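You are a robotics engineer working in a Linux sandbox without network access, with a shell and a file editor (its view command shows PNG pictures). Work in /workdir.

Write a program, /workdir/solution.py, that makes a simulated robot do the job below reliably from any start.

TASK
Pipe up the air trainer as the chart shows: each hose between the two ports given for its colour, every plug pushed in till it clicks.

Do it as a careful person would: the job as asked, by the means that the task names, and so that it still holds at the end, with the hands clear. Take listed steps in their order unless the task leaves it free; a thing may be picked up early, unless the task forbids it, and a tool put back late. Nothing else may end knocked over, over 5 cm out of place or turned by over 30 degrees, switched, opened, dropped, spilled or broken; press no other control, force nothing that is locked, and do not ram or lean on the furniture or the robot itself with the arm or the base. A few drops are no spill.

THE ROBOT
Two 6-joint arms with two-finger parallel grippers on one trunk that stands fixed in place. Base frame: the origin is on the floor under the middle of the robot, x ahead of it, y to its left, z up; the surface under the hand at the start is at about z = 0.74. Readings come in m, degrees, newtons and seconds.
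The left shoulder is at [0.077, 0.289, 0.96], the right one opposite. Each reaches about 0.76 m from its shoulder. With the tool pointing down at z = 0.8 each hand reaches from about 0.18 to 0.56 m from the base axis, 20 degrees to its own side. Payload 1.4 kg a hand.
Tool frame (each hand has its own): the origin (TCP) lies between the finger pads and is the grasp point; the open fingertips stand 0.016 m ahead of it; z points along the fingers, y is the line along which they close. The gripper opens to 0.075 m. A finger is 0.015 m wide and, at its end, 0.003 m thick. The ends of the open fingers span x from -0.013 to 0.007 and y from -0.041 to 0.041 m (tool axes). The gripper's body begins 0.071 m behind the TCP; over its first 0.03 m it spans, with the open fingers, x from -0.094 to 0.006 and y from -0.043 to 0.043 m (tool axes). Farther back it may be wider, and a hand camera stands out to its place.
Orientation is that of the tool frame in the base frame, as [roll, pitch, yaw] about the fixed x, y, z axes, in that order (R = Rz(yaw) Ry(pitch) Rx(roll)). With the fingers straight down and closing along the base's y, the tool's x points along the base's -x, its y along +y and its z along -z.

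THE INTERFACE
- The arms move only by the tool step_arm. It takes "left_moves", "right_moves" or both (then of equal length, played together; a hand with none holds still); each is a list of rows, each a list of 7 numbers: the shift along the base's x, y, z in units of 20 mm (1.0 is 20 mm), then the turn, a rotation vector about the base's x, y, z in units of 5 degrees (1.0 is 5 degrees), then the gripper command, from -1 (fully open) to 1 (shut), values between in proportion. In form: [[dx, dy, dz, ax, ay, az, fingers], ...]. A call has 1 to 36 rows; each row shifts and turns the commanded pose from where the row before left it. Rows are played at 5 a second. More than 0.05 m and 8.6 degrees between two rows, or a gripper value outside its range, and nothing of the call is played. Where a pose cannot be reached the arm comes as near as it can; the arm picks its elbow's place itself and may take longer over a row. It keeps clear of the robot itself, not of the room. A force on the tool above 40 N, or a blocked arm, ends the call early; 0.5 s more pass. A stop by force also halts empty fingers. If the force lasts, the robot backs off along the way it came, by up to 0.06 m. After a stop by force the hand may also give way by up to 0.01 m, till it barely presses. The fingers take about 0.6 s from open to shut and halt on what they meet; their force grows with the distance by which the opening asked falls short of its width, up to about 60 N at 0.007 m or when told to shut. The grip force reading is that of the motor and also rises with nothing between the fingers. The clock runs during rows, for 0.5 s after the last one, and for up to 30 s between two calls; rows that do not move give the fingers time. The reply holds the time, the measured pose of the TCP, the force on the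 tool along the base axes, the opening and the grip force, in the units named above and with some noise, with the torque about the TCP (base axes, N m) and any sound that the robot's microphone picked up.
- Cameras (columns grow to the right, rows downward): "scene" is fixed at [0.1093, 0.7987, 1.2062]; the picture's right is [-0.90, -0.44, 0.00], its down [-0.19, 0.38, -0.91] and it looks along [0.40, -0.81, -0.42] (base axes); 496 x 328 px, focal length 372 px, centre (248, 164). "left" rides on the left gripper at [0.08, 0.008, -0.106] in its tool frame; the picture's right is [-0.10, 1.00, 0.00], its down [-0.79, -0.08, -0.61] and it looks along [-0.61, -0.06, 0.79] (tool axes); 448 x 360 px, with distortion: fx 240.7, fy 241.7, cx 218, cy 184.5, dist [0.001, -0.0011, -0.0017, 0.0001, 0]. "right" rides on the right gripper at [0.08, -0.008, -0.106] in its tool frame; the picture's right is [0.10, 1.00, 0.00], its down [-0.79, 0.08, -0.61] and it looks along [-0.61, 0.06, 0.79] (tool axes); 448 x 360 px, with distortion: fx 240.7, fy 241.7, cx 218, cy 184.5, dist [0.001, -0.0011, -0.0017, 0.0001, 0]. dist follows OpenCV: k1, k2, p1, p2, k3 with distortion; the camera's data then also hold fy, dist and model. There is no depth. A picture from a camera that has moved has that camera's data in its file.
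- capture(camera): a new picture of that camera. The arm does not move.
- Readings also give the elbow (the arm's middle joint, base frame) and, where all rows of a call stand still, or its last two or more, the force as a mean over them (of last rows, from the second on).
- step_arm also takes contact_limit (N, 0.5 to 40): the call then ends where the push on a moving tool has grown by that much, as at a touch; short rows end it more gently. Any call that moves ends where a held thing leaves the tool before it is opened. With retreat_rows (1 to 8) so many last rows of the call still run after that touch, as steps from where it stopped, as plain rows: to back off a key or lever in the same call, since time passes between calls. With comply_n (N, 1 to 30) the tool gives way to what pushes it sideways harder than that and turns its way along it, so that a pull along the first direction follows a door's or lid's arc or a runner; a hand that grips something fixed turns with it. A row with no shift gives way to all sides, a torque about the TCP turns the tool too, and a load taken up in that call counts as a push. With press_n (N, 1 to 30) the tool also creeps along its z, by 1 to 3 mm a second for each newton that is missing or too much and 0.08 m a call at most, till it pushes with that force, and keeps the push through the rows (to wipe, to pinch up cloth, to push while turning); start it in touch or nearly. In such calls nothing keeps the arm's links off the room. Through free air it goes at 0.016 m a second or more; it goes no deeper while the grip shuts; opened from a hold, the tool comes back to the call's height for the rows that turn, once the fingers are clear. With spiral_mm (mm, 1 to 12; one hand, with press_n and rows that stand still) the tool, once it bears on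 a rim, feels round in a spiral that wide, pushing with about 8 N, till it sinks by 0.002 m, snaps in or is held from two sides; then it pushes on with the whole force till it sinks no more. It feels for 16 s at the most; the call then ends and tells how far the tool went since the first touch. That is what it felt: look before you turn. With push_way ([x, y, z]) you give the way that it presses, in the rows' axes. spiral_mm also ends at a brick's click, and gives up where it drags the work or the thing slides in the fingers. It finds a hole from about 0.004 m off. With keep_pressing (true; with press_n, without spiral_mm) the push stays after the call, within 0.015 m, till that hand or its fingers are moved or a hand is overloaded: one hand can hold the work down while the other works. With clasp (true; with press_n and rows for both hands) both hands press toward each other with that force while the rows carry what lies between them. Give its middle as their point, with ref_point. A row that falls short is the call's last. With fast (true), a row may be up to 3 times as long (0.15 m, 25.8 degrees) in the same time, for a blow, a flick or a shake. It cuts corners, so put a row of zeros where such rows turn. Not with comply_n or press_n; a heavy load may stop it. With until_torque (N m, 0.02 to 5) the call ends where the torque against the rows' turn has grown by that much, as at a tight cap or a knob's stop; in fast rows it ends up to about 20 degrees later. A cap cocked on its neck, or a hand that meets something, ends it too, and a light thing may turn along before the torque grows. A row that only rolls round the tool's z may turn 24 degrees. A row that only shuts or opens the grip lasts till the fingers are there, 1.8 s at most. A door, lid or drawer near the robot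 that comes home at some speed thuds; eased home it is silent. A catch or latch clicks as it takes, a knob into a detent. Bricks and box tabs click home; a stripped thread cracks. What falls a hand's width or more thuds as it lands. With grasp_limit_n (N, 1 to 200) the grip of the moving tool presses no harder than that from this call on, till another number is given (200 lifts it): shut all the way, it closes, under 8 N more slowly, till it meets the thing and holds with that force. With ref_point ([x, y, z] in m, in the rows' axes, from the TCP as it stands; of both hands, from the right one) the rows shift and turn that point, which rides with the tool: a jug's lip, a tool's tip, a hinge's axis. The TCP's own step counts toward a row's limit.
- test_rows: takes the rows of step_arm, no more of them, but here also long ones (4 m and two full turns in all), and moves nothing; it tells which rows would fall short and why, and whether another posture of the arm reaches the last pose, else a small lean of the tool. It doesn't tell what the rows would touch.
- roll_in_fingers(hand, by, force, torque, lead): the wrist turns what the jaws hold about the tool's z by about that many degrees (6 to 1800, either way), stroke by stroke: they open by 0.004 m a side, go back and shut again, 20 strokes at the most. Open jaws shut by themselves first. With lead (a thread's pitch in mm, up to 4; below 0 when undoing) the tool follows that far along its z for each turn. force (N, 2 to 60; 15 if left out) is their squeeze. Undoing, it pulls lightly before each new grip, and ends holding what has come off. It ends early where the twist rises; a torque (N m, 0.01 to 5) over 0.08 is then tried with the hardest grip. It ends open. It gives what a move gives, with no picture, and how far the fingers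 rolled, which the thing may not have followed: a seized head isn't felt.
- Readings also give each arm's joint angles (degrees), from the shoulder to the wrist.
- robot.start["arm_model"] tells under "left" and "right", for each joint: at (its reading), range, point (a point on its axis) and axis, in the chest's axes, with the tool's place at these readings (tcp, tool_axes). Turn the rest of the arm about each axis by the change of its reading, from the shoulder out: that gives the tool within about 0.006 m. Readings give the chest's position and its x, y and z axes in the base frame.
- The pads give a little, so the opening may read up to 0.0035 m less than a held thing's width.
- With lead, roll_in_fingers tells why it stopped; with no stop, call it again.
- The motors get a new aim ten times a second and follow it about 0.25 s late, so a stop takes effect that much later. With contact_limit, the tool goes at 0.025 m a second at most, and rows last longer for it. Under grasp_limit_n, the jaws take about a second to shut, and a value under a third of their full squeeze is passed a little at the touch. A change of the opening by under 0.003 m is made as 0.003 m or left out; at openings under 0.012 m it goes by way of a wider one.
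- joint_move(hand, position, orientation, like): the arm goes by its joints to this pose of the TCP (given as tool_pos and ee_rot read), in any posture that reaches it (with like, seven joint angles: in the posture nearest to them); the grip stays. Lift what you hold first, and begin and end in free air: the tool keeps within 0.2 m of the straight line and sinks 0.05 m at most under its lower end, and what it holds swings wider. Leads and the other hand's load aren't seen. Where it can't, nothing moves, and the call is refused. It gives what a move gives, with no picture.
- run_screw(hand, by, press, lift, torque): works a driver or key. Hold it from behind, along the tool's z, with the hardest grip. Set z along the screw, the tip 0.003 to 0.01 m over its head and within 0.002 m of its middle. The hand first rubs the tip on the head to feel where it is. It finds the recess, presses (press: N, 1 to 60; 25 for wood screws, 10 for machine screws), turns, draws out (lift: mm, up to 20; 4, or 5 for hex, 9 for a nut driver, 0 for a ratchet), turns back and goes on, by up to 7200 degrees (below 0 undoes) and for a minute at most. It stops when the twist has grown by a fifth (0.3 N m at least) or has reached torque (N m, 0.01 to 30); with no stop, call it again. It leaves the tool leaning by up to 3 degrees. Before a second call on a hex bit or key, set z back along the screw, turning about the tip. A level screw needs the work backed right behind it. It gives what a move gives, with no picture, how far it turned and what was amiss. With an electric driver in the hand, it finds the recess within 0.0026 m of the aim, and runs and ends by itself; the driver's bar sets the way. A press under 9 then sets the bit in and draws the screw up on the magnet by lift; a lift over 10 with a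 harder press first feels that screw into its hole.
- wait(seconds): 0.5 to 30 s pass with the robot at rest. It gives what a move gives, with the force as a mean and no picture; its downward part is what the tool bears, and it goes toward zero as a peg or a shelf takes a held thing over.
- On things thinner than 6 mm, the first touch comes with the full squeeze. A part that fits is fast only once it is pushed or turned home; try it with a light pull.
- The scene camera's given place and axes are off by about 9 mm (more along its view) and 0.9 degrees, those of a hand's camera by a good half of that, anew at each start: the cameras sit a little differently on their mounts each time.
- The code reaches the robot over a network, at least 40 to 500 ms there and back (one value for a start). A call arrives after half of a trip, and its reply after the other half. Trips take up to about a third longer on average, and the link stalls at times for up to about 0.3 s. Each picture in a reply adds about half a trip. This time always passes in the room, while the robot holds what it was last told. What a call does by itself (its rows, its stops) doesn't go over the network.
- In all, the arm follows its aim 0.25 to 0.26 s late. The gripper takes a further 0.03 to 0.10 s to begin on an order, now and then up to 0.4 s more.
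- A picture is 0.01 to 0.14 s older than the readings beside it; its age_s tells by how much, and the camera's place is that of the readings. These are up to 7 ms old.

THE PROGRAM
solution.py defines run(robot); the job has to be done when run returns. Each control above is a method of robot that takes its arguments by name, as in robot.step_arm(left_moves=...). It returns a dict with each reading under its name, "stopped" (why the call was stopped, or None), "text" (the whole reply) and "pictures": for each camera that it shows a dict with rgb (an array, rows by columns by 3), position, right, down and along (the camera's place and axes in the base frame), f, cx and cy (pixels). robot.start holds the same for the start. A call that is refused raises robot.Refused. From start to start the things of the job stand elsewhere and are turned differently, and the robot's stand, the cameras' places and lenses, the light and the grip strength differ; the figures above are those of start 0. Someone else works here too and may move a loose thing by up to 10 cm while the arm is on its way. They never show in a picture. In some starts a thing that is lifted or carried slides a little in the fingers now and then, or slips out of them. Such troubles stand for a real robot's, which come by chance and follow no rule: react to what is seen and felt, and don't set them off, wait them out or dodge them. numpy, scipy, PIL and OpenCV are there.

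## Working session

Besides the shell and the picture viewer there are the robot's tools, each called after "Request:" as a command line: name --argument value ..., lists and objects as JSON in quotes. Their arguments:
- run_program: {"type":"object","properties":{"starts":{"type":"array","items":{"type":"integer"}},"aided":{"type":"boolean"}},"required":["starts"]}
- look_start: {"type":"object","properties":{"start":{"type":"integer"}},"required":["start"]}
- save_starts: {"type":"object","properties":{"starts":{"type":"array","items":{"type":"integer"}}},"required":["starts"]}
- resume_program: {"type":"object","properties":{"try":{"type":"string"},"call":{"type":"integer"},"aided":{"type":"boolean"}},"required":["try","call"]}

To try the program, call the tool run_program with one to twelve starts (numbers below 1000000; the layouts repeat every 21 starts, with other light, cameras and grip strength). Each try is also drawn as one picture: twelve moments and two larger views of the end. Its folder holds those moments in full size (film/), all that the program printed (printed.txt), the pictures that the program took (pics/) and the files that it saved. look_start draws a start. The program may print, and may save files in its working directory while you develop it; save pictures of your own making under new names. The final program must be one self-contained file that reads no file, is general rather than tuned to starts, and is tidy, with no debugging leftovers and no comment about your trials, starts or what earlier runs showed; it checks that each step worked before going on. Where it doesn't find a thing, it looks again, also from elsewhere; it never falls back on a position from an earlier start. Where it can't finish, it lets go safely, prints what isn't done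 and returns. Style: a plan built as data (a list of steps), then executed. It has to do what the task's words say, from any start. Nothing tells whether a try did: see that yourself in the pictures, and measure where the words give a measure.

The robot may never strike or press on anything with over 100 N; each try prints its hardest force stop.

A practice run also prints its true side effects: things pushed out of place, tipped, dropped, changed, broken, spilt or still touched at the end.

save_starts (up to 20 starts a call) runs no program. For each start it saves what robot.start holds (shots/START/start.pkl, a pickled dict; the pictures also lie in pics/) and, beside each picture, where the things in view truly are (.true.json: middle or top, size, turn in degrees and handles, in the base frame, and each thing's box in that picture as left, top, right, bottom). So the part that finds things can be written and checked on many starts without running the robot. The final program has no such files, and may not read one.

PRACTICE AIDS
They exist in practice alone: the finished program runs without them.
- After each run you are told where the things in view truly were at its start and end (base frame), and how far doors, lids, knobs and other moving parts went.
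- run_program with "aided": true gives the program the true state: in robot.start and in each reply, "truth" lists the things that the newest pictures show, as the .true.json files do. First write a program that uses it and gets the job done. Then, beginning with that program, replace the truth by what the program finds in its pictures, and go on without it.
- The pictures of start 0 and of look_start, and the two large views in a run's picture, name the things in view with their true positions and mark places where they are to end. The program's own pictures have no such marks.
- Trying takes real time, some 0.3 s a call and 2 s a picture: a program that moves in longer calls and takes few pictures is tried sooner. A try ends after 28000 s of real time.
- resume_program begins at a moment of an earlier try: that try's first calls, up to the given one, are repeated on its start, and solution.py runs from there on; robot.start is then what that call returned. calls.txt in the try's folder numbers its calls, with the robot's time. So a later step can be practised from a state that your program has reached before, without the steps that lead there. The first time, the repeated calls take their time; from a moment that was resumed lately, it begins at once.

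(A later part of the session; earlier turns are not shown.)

```bash
cd /workdir && sed -n 1,420p src/g_job.py
```

```text
# ---------------------------------------------------------------- the job

# The chart: each hose's two ports in the order of plugging, with the hand that has the easier way to each.
CHART = {"red": {"main valve PILOT": "left", "button OUT": "right"},
         "blue": {"main valve IN": "right", "supply A": "left"},
         "yellow": {"main valve OUT": "right", "cylinder IN": "left"},
         "green": {"button IN": "right", "supply B": "left"}}
GRASP_GAP = 0.030
REGRASP_GAP = 0.026
HOVER = 0.045  # of the fingertips over a lying plug, for a last look
TRAVEL = 0.22  # height over the table for moves across it
TRIES = 5
INWARD = 65  # how far the hands turn toward each other when they work together

Grasp = namedtuple("Grasp", "merit hand plug lean turn")


def hose_length(colour):
    """Between its plugs: the ports' distance and the two bends."""
    return norm(np.subtract(*(PORTS[port] for port in CHART[colour]))) + 0.15


def ready(hand):
    """Whether the hand holds a plug in a way that lets it plug it in."""
    return hand.held is not None and 45 < angle_of(hand.held) < 68


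def tilted(R, az, angle):
    """The axes R with their upper side tipped toward the azimuth."""
    return rotv(heading(az + 90) * np.radians(angle)) @ R


class Job:
    def __init__(self, robot):
        self.rig = Rig(robot)
        self.hands = self.rig.hands
        self.plugged = {}  # the ports that have a plug in them, and whether it has clicked
        self.loose = {colour: [] for colour in CHART}

    @property
    def table(self):
        return self.rig.estimate[2]

    def port(self, name):
        return self.rig.board()(PORTS[name])

    def other(self, hand):
        return self.hands[hand is self.hands[0]]

    def hand_for(self, colour, port):
        return self.hands[CHART[colour][port] == "right"]

    def open_ports(self, colour):
        return [port for port in CHART[colour] if port not in self.plugged]

    # ------------------------------------------------------------ room to move

    def clearance(self, pose, gap, apart=None):
        """Least distance from a hand at this pose to the trainer and the plugs, but for one plug or port apart."""
        points, radii = hand_points(gap)
        points = pose(points)
        boxes = np.array(TRAINER.bounds + [PORTS[port] + [[-0.008, -0.008, 0], [0.008, 0.008, 0.07]]
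                                           for port in self.plugged if port != apart])
        local = self.rig.board().inv()(points)[:, None]
        distance = norm(np.maximum(np.maximum(boxes[:, 0] - local, local - boxes[:, 1]), 0)).min(1)
        for plug in sum(self.loose.values(), []):
            if plug is not apart:
                beads = plug(np.outer(np.linspace(0.005, 0.04, 6), UP))
                distance = np.minimum(distance, norm(points[:, None] - beads).min(1) - PLUG_RADIUS)
        return (distance - radii).min()

    def travel(self, hand, pose, gap):
        """Takes an empty hand to a true pose; the other hand makes way first."""
        other = self.other(hand)
        if other.held is None and norm(other.read.p - pose.p) < 0.6:
            self.park(other)
        self.cross(hand, pose, gap)

    def cross(self, hand, pose, gap):
        """Up, across and down; the fingers move only once they are clear."""
        rig, now = self.rig, self.rig.true(hand)
        way = [rig.raised(hand, end, self.table + TRAVEL) for end in (now, pose)] + [pose]
        if now.p[2] < self.table + 0.15:
            lift = now + UP * 0.03
            rig.go({hand: [lift] * bool(rig.joints(hand, lift)[1] > 0) + [way.pop(0)]})
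        hand.asked = gap
        rig.go({hand: way})

    def rise(self, hands):
        """Takes hands that are down among the plugs straight up."""
        now = {hand: self.rig.true(hand) for hand in hands}
        ways = {hand: [self.rig.raised(hand, pose, self.table + 0.17)] for hand, pose in now.items()
                if pose.p[2] < self.table + 0.16 and self.rig.board().inv()(pose.p)[0] > -0.1}
        if ways:
            self.rig.go(ways, 0.6)

    def park(self, hand):
        spot = np.r_[hand.arm.base[:2] + [0.24, 0.06 * hand.outward], self.table + 0.26]
        if norm(self.rig.true(hand).p - spot) > 0.04:
            self.cross(hand, Pose(spot, tool(hand.radial(spot), 20)), 0.02)

    # ------------------------------------------------------------ looking

    def look(self, hand):
        """A picture, which also renews what is known of the loose plugs in it."""
        view = self.rig.look(hand)
        for colour, known in self.loose.items():
            found = [plug for plug in lying_plugs(view, colour, self.table + PLUG_RADIUS) if self.on_table(view, plug)]
            self.loose[colour] = found + [
                plug for plug in known if all(norm(plug.p - new.p) > 0.02 for new in found)
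                and not view.shows(view.pixels(view.camera.inv()(plug([[0, 0, 0], [0, 0, 0.06]]))), 15).all()]
        return view

    def on_table(self, view, plug):
        """Tells a plug on the table from the trainer's coloured parts, the plugs in it and the chart."""
        board = self.rig.board().inv()
        eye, middle = board(view.camera.p), board(plug(MIDDLE))
        way = unit(middle - eye)
        sleeves = np.array([PORTS[port] + UP * z - eye for port in self.plugged for z in (0.01, 0.025, 0.04)] + [UP])
        return (middle[0] < 0.11 and TRAINER.first_hit(eye, way[None])[0] < 0
                and norm(np.cross(sleeves, way)).min() > 0.012)

    def viewpoint(self, hand, spot):
        """A pose from which the hand's camera has this spot of the table in the clear part of its picture."""
        az = hand.radial(spot)
        poses = [Pose(np.r_[spot[:2], self.table + 0.2] - heading(az) * back, tool(az, lean))
                 for back, lean in ((0, 0), (0.02, 5), (0.04, 12), (0.07, 20), (0.11, 28), (0.15, 35))]
        return next((pose for pose in poses if self.rig.joints(hand, pose)[1] > 4), None)

    def search(self, colour):
        """Looks over the table till a plug of that colour is found that a hand can take."""
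        board = self.rig.board()
        spots = [board([x, y * side, 0]) for x, y in ((-0.12, 0.36), (0.02, 0.33), (-0.06, 0.5), (-0.2, 0.15))
                 for side in (1, -1)]
        for spot in spots:
            if self.grasps(colour):
                return
            hand = min(self.hands, key=lambda hand: norm(spot - hand.arm.base))
            pose = self.viewpoint(hand, spot)
            if pose:
                self.travel(hand, pose, 0.004)
                self.look(hand)
        if not self.grasps(colour):
            raise Trouble(f"no {colour} plug is to be seen that a hand can take")

    def find_trainer(self):
        rig = self.rig
        for shift in (0.05, -0.05, 0.15, -0.15):
            hand = self.hands[shift < 0]
            spot = np.array([0.46, shift, self.table + 0.22])
            self.travel(hand, Pose(spot, tool(hand.radial(spot) / 2, 22)), 0.004)
            view = rig.capture(hand)
            blobs, _, stats, centres = cv2.connectedComponentsWithStats(np.uint8(tint(view.rgb, "teal") > 0.45))
            guesses = []
            for index in np.argsort(-stats[1:, 4])[:3] + 1:
                ray = view.camera.R @ view.rays(centres[index])
                button = view.camera.p + ray * (self.table + BUTTON[2] - view.camera.p[2]) / ray[2]
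                turns = rotv(np.outer(np.radians([0, -12, 12, -24, 24]), UP))
                guesses += [view.camera.inv() * Pose(button - R @ BUTTON, R) for R in turns if 0.25 < button[0] < 0.7]
            fit = fit_trainer(view, guesses, 12)
            if fit and fit.share > 0.75 and fit.count > 400:
                seen = view.camera * fit.pose
                rig.estimate[[0, 1, 3]] = *seen.p[:2], np.radians(azimuth(seen.R[:, 0]))
                rig.sight(hand, view, fit)
                if view.trainer:
                    return
        raise Trouble("the trainer is not to be seen")

    def calibrate(self, side):
        """Finds the open fingertips in the hand's own picture, over the bare table before the trainer."""
        rig, hand = self.rig, self.hands[side == "right"]
        for y in (0.16, 0.1, 0.22, 0.28):
            spot = np.array([0.3, y * hand.outward, self.table + 0.12])
            self.travel(hand, Pose(spot, tool(hand.radial(spot), -15)), WIDE)
            view = self.look(hand)
            tips = TIP + np.outer([-1, 1], [0, hand.gap / 2 + 0.0015, 0])
            seen = [fingertip(view, near) for near in view.pixels(rig.mount(hand).inv()(tips))]
            if all(tip is not None for tip in seen) and rig.learn(
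                    lambda x: (view.pixels(rig.mount(hand, x).inv()(tips)) - seen).ravel(), np.eye(4) * 0.4 ** 2):
                break
        else:
            raise Trouble(f"the {side} fingertips are not to be seen")
        for x, y, lean in ((-0.06, 0.13, 15), (-0.06, 0.33, 12)):
            spot = rig.board()([x, y * hand.outward, 0.2])
            self.travel(hand, Pose(spot, tool(hand.radial(spot), lean)), 0.004)
            self.look(hand)

    # ------------------------------------------------------------ taking a hose from the table

    def grasp_pose(self, plug, lean, turn):
        """The fingertips on the table astride the sleeve; turn is 0 or 180, for a hand turned end for end."""
        az = azimuth(plug.R[:, 2])
        R = tool(az + turn, lean)
        tcp = plug(MIDDLE) - R @ FINGER_END.mean(0)
        return Pose(np.r_[tcp[:2], self.table - (FINGER_END @ R[2]).min()], R)

    def rate(self, hand, plug, lean, turn):
        """A grasp with its merit, which is above zero where the hand reaches it and has room."""
        pose = self.grasp_pose(plug, lean, turn)
        room = min(self.rig.joints(hand, pose + UP * z)[1] for z in (0, HOVER))
        merit = min(room - 2, 12) / 12
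        if merit > 0:
            merit = min(merit, (self.clearance(pose, GRASP_GAP, plug) - 0.001) / 0.012)
        return Grasp(merit, hand, plug, lean, turn)

    def grasps(self, colour):
        """The ways to take a lying plug of that colour, best first."""
        grasps = [self.rate(hand, plug, lean, turn) for plug in self.loose[colour] for hand in self.hands
                  for lean in (-20, -10, 0, 10, 20, 30) for turn in (0, 180)]
        return sorted((g for g in grasps if g.merit > 0), key=lambda g: g.lean / 100 + g.turn / 200 - g.merit)

    def fetch(self, colour):
        """Gets hold of the hose: from the table, or out of its first port if the other plug was lost."""
        if not self.open_ports(colour) or any(hand.held for hand in self.hands):
            return
        plugged = [port for port in CHART[colour] if port in self.plugged]
        if plugged:
            self.unplug(colour, plugged[0])
        else:
            self.pick_up(colour)

    def pick_up(self, colour):
        self.search(colour)
        rig, (_, hand, known, lean, turn) = self.rig, self.grasps(colour)[0]
        self.travel(hand, self.grasp_pose(known, lean, turn) + UP * HOVER, GRASP_GAP)
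        self.look(hand)
        plug = min(self.loose[colour], key=lambda new: norm(new.p - known.p), default=None)
        if plug is None or norm(plug.p - known.p) > 0.025 or self.rate(hand, plug, lean, turn).merit < -0.15:
            raise Trouble(f"the {colour} plug does not lie as expected")
        pose = self.grasp_pose(plug, lean, turn)
        rig.adjust(hand, pose + UP * 0.018, 0.0015)
        self.touch_down(hand, pose)
        self.loose[colour] = []
        self.close_on(hand, plug, colour)
        now = rig.true(hand)
        spot = np.r_[now.p[:2], self.hang_spot()[2]]
        spot += (hand.arm.base - spot) * [1, 1, 0] * max(0, 1 - 0.4 / norm((spot - hand.arm.base)[:2]))
        high = self.holding_pose(hand, colour, spot, hand.radial(spot))
        rig.go({hand: [rig.raised(hand, now, now.p[2] + 0.04), high]}, 0.4)

    def touch_down(self, hand, pose):
        """Lowers the hand till the fingertips meet the table, which they should at this pose."""
        for _ in range(3):
            drop = self.rig.true(hand).p[2] - pose.p[2] + 0.006
            count = int(drop / 0.004) + 1
            self.rig.play({hand: [hand.aim + UP * -drop * (k + 1) / count for k in range(count)]}, contact_limit=7)
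            if self.rig.true(hand).p[2] < pose.p[2] + 0.004:
                return
        raise Trouble("the fingers met something above the table")

    def close_on(self, hand, plug, colour):
        held, opening = squeezed(self.rig.true(hand).inv() * plug), hand.asked
        self.rig.grip(hand, 0)
        if not 0.011 < hand.gap < 0.017:
            self.rig.grip(hand, opening)
            raise Trouble(f"the fingers missed the {colour} plug")
        hand.held = held

    def check_hold(self, hand, view, colour):
        """Puts the held plug's pose right along its axis by the picture."""
        shift = hand.held and sleeve_start(view, self.rig.mount(hand).inv() * hand.held, colour)
        if shift is None:
            self.rig.grip(hand, WIDE)
            raise Trouble(f"the {colour} plug is not in the fingers")
        hand.held += hand.held.R[:, 2] * shift

    # ------------------------------------------------------------ taking a hanging plug

    def hang_spot(self):
        """Where a plug is made to hang: before the trainer, between the hands."""
        return np.array([self.rig.estimate[0] - 0.16, 0, self.table + 0.145])

    def holding_pose(self, hand, colour, spot=None, az=None):
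        """The pose from which the hose's other plug hangs at the spot.

        The hand is rolled so that the hose leaves it sideways: a tighter bend would leave a kink.
        """
        R = tool(-INWARD * hand.outward if az is None else az, 85) @ rotv(UP * np.radians(100 * hand.outward))
        end = ((self.hang_spot() if spot is None else spot) + UP * (hose_length(colour) + 0.006)
               - heading(azimuth(R @ hand.held.R[:, 2])) * 0.028)
        return Pose(end - R @ hand.held(UP * PLUG_LENGTH), R)

    def abreast(self):
        """Both hands side by side, each with its plug."""
        spots = [self.hang_spot() + [0, 0.07 * hand.outward, 0.12] for hand in self.hands]
        return {hand: [Pose(spot, tool(-52 * hand.outward, 60))] for hand, spot in zip(self.hands, spots)}

    def hand_over(self, colour):
        """Gives each hand a plug, held ready for plugging in: each in turn takes the one that hangs from the other."""
        for _ in range(3):
            if len(self.open_ports(colour)) < 2 or all(map(ready, self.hands)):
                return
            holder = max(self.hands, key=lambda hand: (ready(hand), hand.held is not None))
            taker = self.other(holder)
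            if holder.held is None:
                raise Trouble(f"the {colour} hose was dropped")
            if taker.held:
                self.let_hang(holder, taker, colour)
            elif norm(self.rig.true(holder).p - self.holding_pose(holder, colour).p) > 0.02:
                self.park(taker)
                self.rise([holder])
                self.rig.go({holder: [self.holding_pose(holder, colour)]}, 0.35)
            self.take_hanging(taker, colour)
        raise Trouble(f"the {colour} plugs cannot be taken the right way")

    def let_hang(self, holder, hand, colour):
        """The holder rises while the hand lowers its plug to where it will hang, and lets go of it there."""
        rig, ways, az = self.rig, self.abreast(), -72 * hand.outward
        R = tool(az, np.clip(angle_of(hand.held), 60, 80))
        ways[holder].append(self.holding_pose(holder, colour))
        ways[hand].append(Pose(self.hang_spot() + UP * 0.005 - R @ hand.held(MIDDLE), R))
        rig.go(ways, 0.6)
        rig.grip(hand, WIDE)
        rig.go({hand: [rig.true(hand) + heading(az) * -0.05]}, 0.6)

    def circle(self, hand, az):
        """Takes the open hand round the hanging hose, at a distance, till it points toward az."""
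        start = azimuth(self.hang_spot() - self.rig.true(hand).p)
        if norm(self.hang_spot() - self.rig.true(hand).p) < 0.06:
            start = azimuth(hand.read.R[:, 2])
        turns = [tool(a, 57) for a in np.linspace(start, az, int(abs(az - start) / 16) + 2)]
        hand.asked = WIDE
        self.rig.go({hand: [Pose(self.hang_spot() - R @ [0.018, 0, 0.1], R) for R in turns]})

    def at_rest(self, hand, view, colour):
        """A picture like this one, taken once nothing of that colour swings in it any more."""
        for _ in range(12):
            self.rig.wait(0.5)
            before, view = view, self.rig.capture(hand)
            change = cv2.GaussianBlur(tint(view.rgb, colour) - tint(before.rgb, colour), (0, 0), 2.5)
            if np.abs(change).max() < 0.2:
                break
            self.rig.wait(1.5)
        return view

    def side_grasp(self, hand, plug, hose):
        """The plug's frame turned with x along the best way to it, and the tool pose for taking it that way.

        The pose is within reach, and the palm stays clear of the hose, which passes through the given point.
        """
        rig, options = self.rig, []
        for az in np.arange(10.0, 101, 5):
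            frame = plug_at(plug(MIDDLE), plug.R[:, 2], heading(-az * hand.outward))
            for angle in (54, 58, 62, 66):
                pose = frame * in_fingers(angle, 0.008, 0.036).inv()
                room = min(rig.joints(hand, pose + frame.R[:, 0] * back)[1] for back in (0, -0.05))
                if room > 4 and hands_apart(pose, rig.true(self.other(hand))) > 0.025:
                    palm = dot(hose - pose([-0.094, 0, -0.071]), frame.R[:, 0])
                    aside = abs(dot(hose - pose.p, pose.R[:, 1]))
                    options.append((max(0, 0.018 - palm) / 0.003 + max(0, aside - 0.015) / 0.02 + (angle - 54) / 8
                                    + abs(az - 55) / 50 + max(0, 12 - room) / 6, frame, pose))
        if not options:
            raise Trouble("the hanging plug cannot be reached")
        return min(options, key=lambda option: option[0])[1:]

    def take_hanging(self, hand, colour):
        rig, views = self.rig, []
        for az in (80, 20):
            self.circle(hand, -az * hand.outward)
            views.append(self.at_rest(hand, rig.look(hand), colour))
        plug = next(iter(plugs_near(views, colour, self.hang_spot(), (0.07, 0.07, 0.06))), None)
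        if plug is None or plug.R[2, 2] < 0.6:
            raise Trouble(f"the hanging {colour} plug is not to be seen")
        plug, pose = self.side_grasp(hand, plug, hose_at(views, colour, plug([0, 0, 0.07]) + UP * 0.075))
        self.circle(hand, azimuth(plug.R[:, 0]))
        rig.go({hand: [pose + plug.R[:, 0] * -0.045]}, 0.7)
        seen = plug_again(self.at_rest(hand, rig.look(hand), colour), colour, plug)
        if seen is None:
            raise Trouble(f"the hanging {colour} plug has moved")
        rig.adjust(hand, pose + (seen(MIDDLE) - plug(MIDDLE)), 0.002)
        self.close_on(hand, seen, colour)
        self.check_hold(hand, rig.capture(hand), colour)

    # ------------------------------------------------------------ plugging in

    def approach(self, hand, port):
        """The azimuth from which the hand, with its plug, has most room at this port."""
        options = []
        for az in np.arange(-80.0, 81, 4):
            pose = upright(hand.held, self.port(port) - UP * 0.01, az)
            if min(self.rig.joints(hand, pose + UP * z)[1] for z in (0, 0.1)) > 8 and az * hand.outward < -15:
                free = min(self.clearance(pose + UP * z, GRASP_GAP) for z in (0, 0.03))
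                options.append((min(free, 0.014) / 0.014 - abs(az + 40 * hand.outward) / 150, az))
        if not options:
            raise Trouble(f"the {hand.side} hand cannot reach {port}")
        return max(options)[1]

    def standby(self, hand, busy, colour):
        """Where a hand waits with its plug while the other one works at this pose."""
        options = []
        for way in range(100, 181, 10):
            for az in (25, 40, 55):
                tip = busy.p + heading(way * hand.outward) * min(0.2, hose_length(colour) - 0.11) + UP * 0.03
                pose = upright(hand.held, tip, -az * hand.outward)
                if self.rig.joints(hand, pose)[1] > 6:
                    options.append((min(self.clearance(pose + UP * -0.03, 0.02), 0.05)
                                    + min(hands_apart(pose, busy), 0.07), pose))
        if not options:
            raise Trouble(f"the {hand.side} hand cannot follow")
        return max(options, key=lambda option: option[0])[1]

    def plug_in(self, colour, port):
        """Stands the held plug in its port and lets go of it."""
        if port in self.plugged:
            return
        rig, hand = self.rig, self.hand_for(colour, port)
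        other = self.other(hand)
        if not ready(hand):
            raise Trouble(f"the {colour} plug is not held ready")
        az = self.approach(hand, port)
        hover = upright(hand.held, self.port(port) + UP * 0.028 - heading(az) * 0.004, az)
        self.rise(self.hands)
        if other.held:
            ways = self.abreast()
            standby = self.standby(other, hover + UP * -0.02, colour)
            ways[hand] += [hover + UP * 0.11, hover]
            ways[other] += [standby + UP * 0.08, standby]
        else:
            self.park(other)
```

```bash
cd /workdir && sed -n 420,640p src/g_job.py
```

```text
            self.park(other)
            ways = {hand: [hover + UP * 0.05, hover]}
        rig.go(ways, 0.6)
        for short in (0.0045, 0.01, -0.001, 0.007):
            for height in (0.008, 0.003):
                self.line_up(hand, colour, self.port(port) + UP * height - heading(az) * short, az)
            rig.sounds.discard("snap")
            if self.feel_in(hand, port, az) and self.sink(hand, port, az):
                self.plugged[port] = "snap" in rig.sounds
                rig.grip(hand, REGRASP_GAP)
                return
            self.pull_out(hand, port)
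            tip = rig.true(hand)(hand.held.p)
            rig.go({hand: [upright(hand.held, np.r_[tip[:2], self.port(port)[2] + 0.02], az)]}, 0.4)
        raise Trouble(f"the {colour} plug did not go into {port}")

    def line_up(self, hand, colour, tip, az):
        """Brings the held plug upright, with its tip to this point."""
        self.check_hold(hand, self.rig.look(hand), colour)
        self.rig.adjust(hand, upright(hand.held, tip, az))

    def tip_offset(self, hand, port):
        """From the port to the held plug's tip, by a new picture."""
        rig, view = self.rig, self.rig.look(hand)
        if view.trainer is None:
            return rig.true(hand)(hand.held.p) - self.port(port)
        return rig.board().R @ (view.trainer.inv()(rig.mount(hand).inv()(hand.held.p)) - PORTS[port])

    def feel_in(self, hand, port, az):
        """Rests the tip on the collar and weaves it forward till it drops; tells whether it did."""
        rig, forward, sideways = self.rig, tool(az, 70)[:, 2], heading(az + 90)
        tip = self.tip_offset(hand, port)
        aim = hand.aim + UP * -(tip[2] + 0.001)
        for _ in range(7):
            aim += sideways * -0.8 * dot(tip, sideways)
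            weave = [aim + sideways * w + forward * 0.0002 * k
                     for k, w in enumerate(np.array([0, 2.5, 5, 0, -5, 0, 4, 0, -3, 0]) / 1000)]
            aim += forward * 0.002
            rig.play({hand: [rig.loaded(hand, each, 1) for each in weave]
                     + [rig.loaded(hand, aim, force) for force in (2.5, 4, 4, 2.5, 1)]})
            tip = self.tip_offset(hand, port)
            if tip[2] < -0.0028:
                return norm(tip[:2]) < 0.011
        return False

    def push(self, hand, R, force):
        """Pushes the held plug down (below zero: pulls it) with the tool turned to R, then eases off."""
        rig = self.rig
        aim = rig.loaded(hand, Pose(hand.read(hand.held.p) - R @ hand.held.p - UP * 0.002 * np.sign(force), R), force)
        aims = rig.rows({hand: [hand.arm.inverse(aim)[0]]}, 0.3)[hand]
        rig.play({hand: aims + [aim + R[:, 1] * w for w in (0.004, -0.004, 0)]})
        rig.play(rig.rows({hand: [hand.arm.inverse(Pose(hand.read.p, R))[0]]}, 0.6))

    def sink(self, hand, port, az):
        """Pushes the plug, tilted this way and that, till it is deep enough to stand; tells whether the port has it."""
        rig, level = self.rig, hand.aim.R
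        for tilt, force in ((0, 10), (4, 10), (-4, 10), (8, 12), (-8, 12), (0, 16)):
            lowest = Pose(self.port(port) - UP * 0.01, tilted(rotv(UP * np.radians(az)), az, tilt)) * hand.held.inv()
            if tilt < 0 and self.clearance(lowest, GRASP_GAP) < 0:
                continue
            self.push(hand, tilted(level, az, tilt), force)
            if "snap" in rig.sounds:
                return True
            if self.tip_offset(hand, port)[2] < -0.008:
                break
        aim, tips = hand.aim, []
        for shift in (0.01, -0.01):
            rig.play({hand: [aim + heading(az + 90) * shift] * 2})
            tips.append(self.tip_offset(hand, port))
        rig.play({hand: [aim]})
        return norm(tips[0] - tips[1]) < 0.0045 and tips[1][2] < -0.005

    def pull_out(self, hand, port):
        level = hand.aim.R
        for force in (3, 6, 9, 12, 15, 18, 21, 24, 27, 30, 33):
            if self.tip_offset(hand, port)[2] > -0.002:
                return
            self.push(hand, level, -force)
        raise Trouble(f"the plug does not come out of {port}")

    # ------------------------------------------------------------ plugs that stand in their ports

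    def steep_grasp(self, hand, port, wanted):
        """The steepest hold of a plug in this port that the hand reaches, and its azimuth, near the wanted one."""
        options = []
        for az in wanted + np.arange(-40, 41, 8):
            for angle in range(22, 47, 4):
                held = in_fingers(angle, 0.004, 0.039)
                pose = upright(held, self.port(port) - UP * 0.01, az)
                if self.rig.joints(hand, pose)[1] > 8 and self.clearance(pose, REGRASP_GAP, port) > 0.004:
                    options.append((angle + abs(az - wanted) / 4, held, az))
                    break
        if not options:
            raise Trouble(f"the {hand.side} hand cannot reach {port}")
        return min(options, key=lambda option: option[0])[1:]

    def straddle(self, hand, colour, port):
        """Sets steep, open fingers astride the plug in a port, for they can push harder; gives the plug's pose."""
        rig, now = self.rig, self.rig.true(hand)
        near = norm(now.p - self.port(port)) < 0.05
        held, az = self.steep_grasp(hand, port, azimuth(now.R[:, 2]) if near else -40 * hand.outward)
        pose = upright(held, self.port(port) - UP * 0.01, az)
        if not near:
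            self.travel(hand, pose + (UP * 0.05 - heading(az) * 0.03), REGRASP_GAP)
            rig.look(hand)
            rig.adjust(hand, pose + (UP * 0.01 - heading(az) * 0.025), 0.002)
        rig.adjust(hand, pose, 0.002)
        view = rig.look(hand)
        plug = Pose(self.port(port) - UP * 0.01, np.eye(3))
        shift = sleeve_start(view, view.camera.inv() * plug, colour)
        if shift is None:
            del self.plugged[port]
            self.withdraw(hand)
            raise Trouble(f"the {colour} plug is not in {port}")
        plug += UP * shift
        rig.adjust(hand, upright(held, plug.p, az), 0.0015)
        return plug

    def withdraw(self, hand):
        """Takes the open hand off a standing plug."""
        now = self.rig.true(hand)
        back = now + heading(azimuth(now.R[:, 2])) * -0.04
        self.rig.go({hand: [now + UP * 0.02, self.rig.raised(hand, back, now.p[2] + 0.11)]}, 0.7)

    def press_home(self, colour, port):
        """Pushes the standing plug till it clicks; it jams unless it is pushed straight, so small tilts are tried."""
        rig, hand = self.rig, self.hand_for(colour, port)
        for force in (20, 26, 32):
            if self.plugged[port]:
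                break
            self.close_on(hand, self.straddle(hand, colour, port), colour)
            level, az = hand.aim.R, azimuth(hand.aim.R[:, 2])
            rig.sounds.discard("snap")
            for way, tilt, less in ((0, 0, 6), (0, 0, 0), (0, 3, 0), (90, 3, 0), (-90, 3, 0), (180, 3, 0)):
                self.push(hand, tilted(level, az + way, tilt), force - less)
                if "snap" in rig.sounds:
                    self.plugged[port] = True
                    break
            rig.grip(hand, REGRASP_GAP)
        if norm(rig.true(hand).p - self.port(port)) < 0.05:
            self.withdraw(hand)
        if not self.plugged[port]:
            raise Trouble(f"the {colour} plug did not click in {port}")

    def unplug(self, colour, port):
        hand = self.hand_for(colour, port)
        self.close_on(hand, self.straddle(hand, colour, port), colour)
        self.pull_out(hand, port)
        del self.plugged[port]
        self.rig.sounds.discard("pop")

    def inspect(self):
        """After a pop, looks at every plug to see which one has come loose."""
        if "pop" not in self.rig.sounds:
            return
        for colour, ports in CHART.items():
            for port in (port for port in ports if self.plugged.get(port)):
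                hand = self.hand_for(colour, port)
                plug = self.straddle(hand, colour, port)
                self.plugged[port] = plug.p[2] < self.port(port)[2] - STEM + 0.0015
                self.withdraw(hand)
        self.rig.sounds.discard("pop")

    # ------------------------------------------------------------ letting go

    def open_empty_hands(self):
        """Fingers that have lost their plug must not pinch the hose."""
        for hand in self.hands:
            if hand.held is None and hand.asked == 0:
                self.rig.grip(hand, GRASP_GAP)

    def put_down(self):
        """Lays what the hands still hold on the table before the trainer."""
        self.rise([hand for hand in self.hands if hand.held])
        spots = {hand: np.r_[self.hang_spot()[0], self.rig.true(hand).p[1], self.table + 0.05]
                 for hand in self.hands if hand.held}
        for hand, spot in spots.items():
            spot[1] = max(spot[1] * hand.outward, 0.07 if len(spots) > 1 else -0.1) * hand.outward
        if spots:
            self.rig.go({hand: [Pose(spot + UP * z, tool(hand.radial(spot), 20)) for z in (0.12, 0)]
                         for hand, spot in spots.items()}, 0.4)
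        for hand in spots:
            self.rig.grip(hand, WIDE)
            self.park(hand)

    def clear_hands(self):
        for hand in self.hands:
            self.park(hand)

    def carry_out(self, stage):
        """Goes through the steps, beginning again after trouble; tells whether it got through."""
        for _ in range(TRIES):
            try:
                self.open_empty_hands()
                for name, *arguments in stage:
                    getattr(self, name)(*arguments)
                return True
            except (Trouble, self.rig.robot.Refused) as trouble:
                print(trouble)
        return False


# Stages of steps. A step that is done already passes at once, so the second round only mends what is amiss.
HOSES = [stage for colour, ports in CHART.items() for stage in (
    [("fetch", colour), ("hand_over", colour),
     *((step, colour, port) for port in ports for step in ("plug_in", "press_home"))],
    [("put_down",)])]
PLAN = [[("calibrate", "left")], [("calibrate", "right")], *HOSES, [("inspect",)], *HOSES, [("clear_hands",)]]


def run(robot):
    job = Job(robot)
    if job.carry_out([("find_trainer",)]):
        for stage in PLAN:
            job.carry_out(stage)
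    for colour, ports in CHART.items():
        for port in ports:
            if not job.plugged.get(port):
                print(f"not done: the {colour} hose is not clicked into {port}")
```

```bash
cd /workdir && cat src/e_plug.py src/d_board.py
```

```text
# ---------------------------------------------------------------- the plugs

# A plug's own frame: the origin is at its tip, z runs toward the hose; lying down, x points up.
STEM, SLEEVE_FROM, SLEEVE_TO, PLUG_LENGTH, PLUG_RADIUS = 0.015, 0.022, 0.042, 0.050, 0.007
PLUG = Shape([(disc(0, 0, 7), 15, 22, [0], False), (disc(0, 0, 6.8), 22, 42, [100], True),
              (disc(0, 0, 3), 42, 50, [100], False)], [0])
MIDDLE = UP * (SLEEVE_FROM + SLEEVE_TO) / 2
HUES = {"red": (3, 105), "yellow": (50, 125), "green": (134, 72), "blue": (-142, 95), "teal": (165, 95)}


def tint(rgb, colour):
    """How much of that colour each pixel has: about 1 on a plug's sleeve, 0 on anything else."""
    hue, strength = HUES[colour]
    chroma = rgb @ np.float32([[0.816, -0.408, -0.408], [0, 0.707, -0.707], [0, 0, 0]]).T @ rotv(UP * np.radians(hue))
    return np.float32(np.clip((chroma[..., 0] - 2 * np.maximum(np.abs(chroma[..., 1]) - 5, 0)) / strength, 0, 1.5))


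def plug_at(middle, axis, facing=UP):
    """The frame of a plug with its sleeve's middle here, its hose leaving along the axis and x nearest to facing."""
    y = unit(np.cross(axis, facing) + [0, 1e-9, 0])
    return Pose(middle - axis * MIDDLE[2], np.c_[np.cross(y, axis), y, axis])


def in_fingers(angle, ahead, along):
    """The pose of a held plug in the tool frame.

    Its axis makes that angle with the fingers and passes so far ahead of the TCP, so far along from its tip.
    """
    R = tool(0, angle).T
    return Pose(R @ [ahead, 0, -along], R)


def angle_of(held):
    return np.degrees(np.arctan2(-held.R[0, 2], -held.R[2, 2]))


def squeezed(held):
    """Where a plug between the fingers comes to lie when they shut."""
    R = tool(0, angle_of(held)).T
    return Pose(held(MIDDLE) * [1, 0, 1] - R @ MIDDLE, R)


def upright(held, tip, az):
    """The tool pose, pointing toward az, that holds the plug upright with its tip here."""
    return Pose(tip, rotv(UP * np.radians(az))) * held.inv()


def fit_plug(views, colour, guess):
    spread = [0.008, 0.008, 0.008, 0.3, 0.3, 0.001] if len(views) > 1 else [0.0002, 0.01, 0.01, 0.3, 0.005, 0.001]
    sights = [(view, cv2.GaussianBlur(tint(view.rgb, colour), (0, 0), 0.6) * 150, view.camera) for view in views]
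    fit = PLUG.refine(sights, guess, spread, (5, 4, 3, 2.5, 2.5))
    return fit.pose if fit.share > 0.65 and fit.count > 16 * len(views) else None


def coloured(view, colour):
    """A function that tells for a grid of points how surely that colour shows there."""
    mask, camera = np.clip(2 * tint(view.rgb, colour) - 0.4, 0, 1), view.camera.inv()

    def at(points):
        local = camera(points.reshape(len(points), -1, 3))
        return (sample(mask, view.pixels(local)) * (norm(local) < 0.6)).reshape(points.shape[:-1])
    return at


def lattice(*span):
    return np.stack(np.meshgrid(*(np.arange(-s, s + 1e-6, 0.002) for s in span), indexing="ij"), -1)


def find_plugs(views, colour, grid, axes, facing=UP):
    """The plugs of that colour that all views agree on, with sleeves on the grid; clearest first.

    For a single view the grid is a plane, square to facing, in which the plugs are taken to lie.
    """
    masks = [coloured(view, colour) for view in views]
    blobs = ndimage.gaussian_filter(np.min([mask(grid) for mask in masks], 0), 1.75)
    # (along, across, weight): coloured sleeve and hose, nothing coloured beside them or on the metal end
    marks = np.array([(s, w, 1 / 9) for s in (-7, 0, 7) for w in (-4, 0, 4)] + [(s, 0, 1 / 8) for s in (13, 17)]
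                     + [(s, w, -1 / 8) for s in (-7, 0, 7) for w in (-11, 11)] + [(16, w, -1 / 8) for w in (-7, 7)]
                     + [(s, w, -1 / 8) for s in (-14, -18) for w in (-3, 0, 3)])
    shifts = np.arange(-0.008, 0.009, 0.002)[:, None, None] * axes
    guesses = []
    for middle in grid[(blobs == ndimage.maximum_filter(blobs, 7)) & (blobs > 0.55)][:200]:
        score = 0
        for view, mask in zip(views, masks):
            across = unit(np.cross(axes, middle - view.camera.p))
            pattern = (marks[:, :1] * axes[:, None] + marks[:, 1:2] * across[:, None]) / 1000
            score = score + mask(middle + shifts[:, :, None] + pattern) @ marks[:, 2] / len(views)
        best = np.exp(25 * (score - score.max()))
        axis = unit(best.sum(0) @ axes)
        guesses.append((score.max(), plug_at(middle + np.tensordot(best, shifts) / best.sum(), axis, facing)))
    found = []
    for score, guess in sorted(guesses, key=lambda pair: -pair[0])[:6]:
        plug = fit_plug(views, colour, guess) if score > 0.55 else None
        if plug and all(norm(plug(MIDDLE) - other(MIDDLE)) > 0.01 for other in found):
            found.append(plug)
    return found


def hose_at(views, colour, guess):
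    """Where the hose passes through the level of the guess."""
    grid = guess + lattice(0.05, 0.05, 0)
    seen = np.min([coloured(view, colour)(grid) for view in views], 0)
    seen = ndimage.gaussian_filter(seen, 1) + 0.1 - 1.5 * norm(grid - guess)
    return grid.reshape(-1, 3)[seen.argmax()]


def lying_plugs(view, colour, height):
    """The plugs whose axes lie level at that height."""
    grid = np.r_[view.camera.p[:2], height] + lattice(0.4, 0.4, 0)
    return find_plugs([view], colour, grid, heading(np.arange(0, 360, 6.0)))


def plugs_near(views, colour, centre, span):
    """The plugs that hang or lie in any way near the centre, from two or more views."""
    rise = np.linspace(-0.5, 1, 500)
    axes = heading(np.arange(len(rise)) * 137.508) * np.sqrt(1 - rise ** 2)[:, None] + np.outer(rise, UP)
    return find_plugs(views, colour, centre + lattice(*span), axes)


def plug_again(view, colour, plug):
    """A known plug as it shows in a picture taken along its x, or None."""
    found = find_plugs([view], colour, plug(MIDDLE + lattice(0, 0.02, 0.02)), plug.R[:, 2][None], plug.R[:, 0])
    return next(iter(found), None)


def sleeve_start(view, plug, colour):
    """How far along its axis a plug lies from this pose in the camera's frame; None if no such plug shows."""
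    side = unit(plug.inv().p * [1, 1, 0])
    along = np.arange(-0.014, 0.014, 0.00025)
    points = (side * PLUG_RADIUS + np.outer(along + SLEEVE_FROM, UP)
              + np.array([-0.002, 0, 0.002])[:, None, None] * np.cross(UP, side))
    profile = sample(tint(view.rgb, colour), view.pixels(plug(points))).mean(0)
    profile = np.minimum(profile, np.percentile(profile, 85))
    rise = np.convolve(np.pad(profile, 12, "edge"), np.r_[np.ones(12), 0, -np.ones(12)] / 12, "valid")
    return along[rise.argmax()] if rise.max() > 0.15 else None


def fingertip(view, near):
    """Pixel of the dark fingertip near this one, if it stands against a plain, light ground."""
    x, y = np.round(near).astype(int) - 22
    patch = cv2.resize(view.rgb[y:y + 45, x:x + 45].max(2), None, fx=4, fy=4, interpolation=cv2.INTER_CUBIC)
    dark, light = np.percentile(patch[-20:], 8), np.median(patch[:80])
    labels = cv2.connectedComponents(np.uint8(patch < (dark + light) / 2))[1]
    finger = labels == np.bincount(labels[-1], minlength=2)[1:].argmax() + 1
    rows, columns = np.nonzero(finger)
    if light < dark + 40 or not len(rows) or not 8 < rows.min() < 150:
        return None
    top = rows.min()
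    if not (10 < finger[top + 10].sum() < 45 and finger[top + 28].sum() < 75):
        return None
    return (np.array([columns[rows < top + 12].mean(), top]) + 0.5) / 4 - 0.5 + [x, y]


# ---------------------------------------------------------------- the trainer

# Its own frame: the origin is on the table under the plate's middle, x points to the rear, y to the supply.
PORTS = {name: np.array([x, y, 62]) / 1000 for name, (x, y) in {
    "supply A": (45, 170), "supply B": (-45, 170), "button IN": (-55, 85), "button OUT": (-55, -5),
    "cylinder IN": (-55, -85), "main valve PILOT": (50, 20), "main valve IN": (50, -35),
    "main valve OUT": (50, -90)}.items()}
BUTTON = np.array([-55, 40, 62]) / 1000


def contrasts(rgb):
    """Brightness, blueness and greenness."""
    return np.float32(rgb) @ np.float32([[0.33, 0.33, 0.33], [-0.7, -0.3, 1.0], [-0.7, 1.0, -0.3]]).T


def trainer_shape():
    black, dark, grey, metal, white = contrasts(np.outer([27, 60, 140, 172, 240], np.ones(3)))
    navy, collar, teal, copper = contrasts([(15, 35, 120), (45, 95, 205), (45, 190, 150), (190, 100, 50)])
    parts = [(box(-100, 100, -225, 225), 0, 18, metal, False),
             (box(-69, -41, -176, -101.5), 24, 50, metal, False),
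             (box(-71.5, -38.5, -189.7, -175.5), 18, 51.5, black, True),
             (box(43, 57, -132, -110.5), 31, 45, copper, False),
             (disc(-55, 40, 14.5), 51.5, 60.5, grey, False), (disc(-55, 40, 10), 60.5, 61.8, teal, True),
             (disc(0, 170, 14), 51.5, 58.4, dark, False), (disc(0, 170, 13.2), 58.4, 58.5, white, True)]
    parts += [(box(x - 3.3, x + 3.3, -225, 225), 18, 18.05, dark, True) for x in (-50, 0, 50)]
    for block in ([-77.5, 77.5, 150.4, 189.6], [-73.5, -36.5, -23.5, 103.5],
                  [31.5, 68.5, -110.5, 40.5], [-73.5, -36.5, -101.5, -68.5]):
        parts += [(box(*np.add(block, [-4, 4, -4, 4])), 18, 25.2, navy, True), (box(*block), 25.2, 51.5, black, True)]
    for x, y, z in np.array(list(PORTS.values())) * 1000:
        parts += [(disc(x, y, 7.8, 8), 51.5, z - 4, dark, False), (disc(x, y, 7.6), z - 4, z, collar, True)]
    return Shape(parts, grey)


TRAINER = trainer_shape()


def fit_trainer(view, guesses, reach):
    """The trainer's pose in the camera's frame, sought near the guesses; None if it does not show well."""
    image = cv2.GaussianBlur(contrasts(view.rgb), (0, 0), 0.6)
    fits = [TRAINER.refine([(view, image, ORIGIN)], pose, [0.03] * 3 + [0.08] * 3, (8, 6, 4, 3, 2, 2))
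            for guess in guesses for pose in TRAINER.search(view, image, guess, reach)]
    return max((fit for fit in fits if fit.share > 0.6 and fit.count > 90),
               key=lambda fit: fit.share * fit.count ** 0.5, default=None)
```

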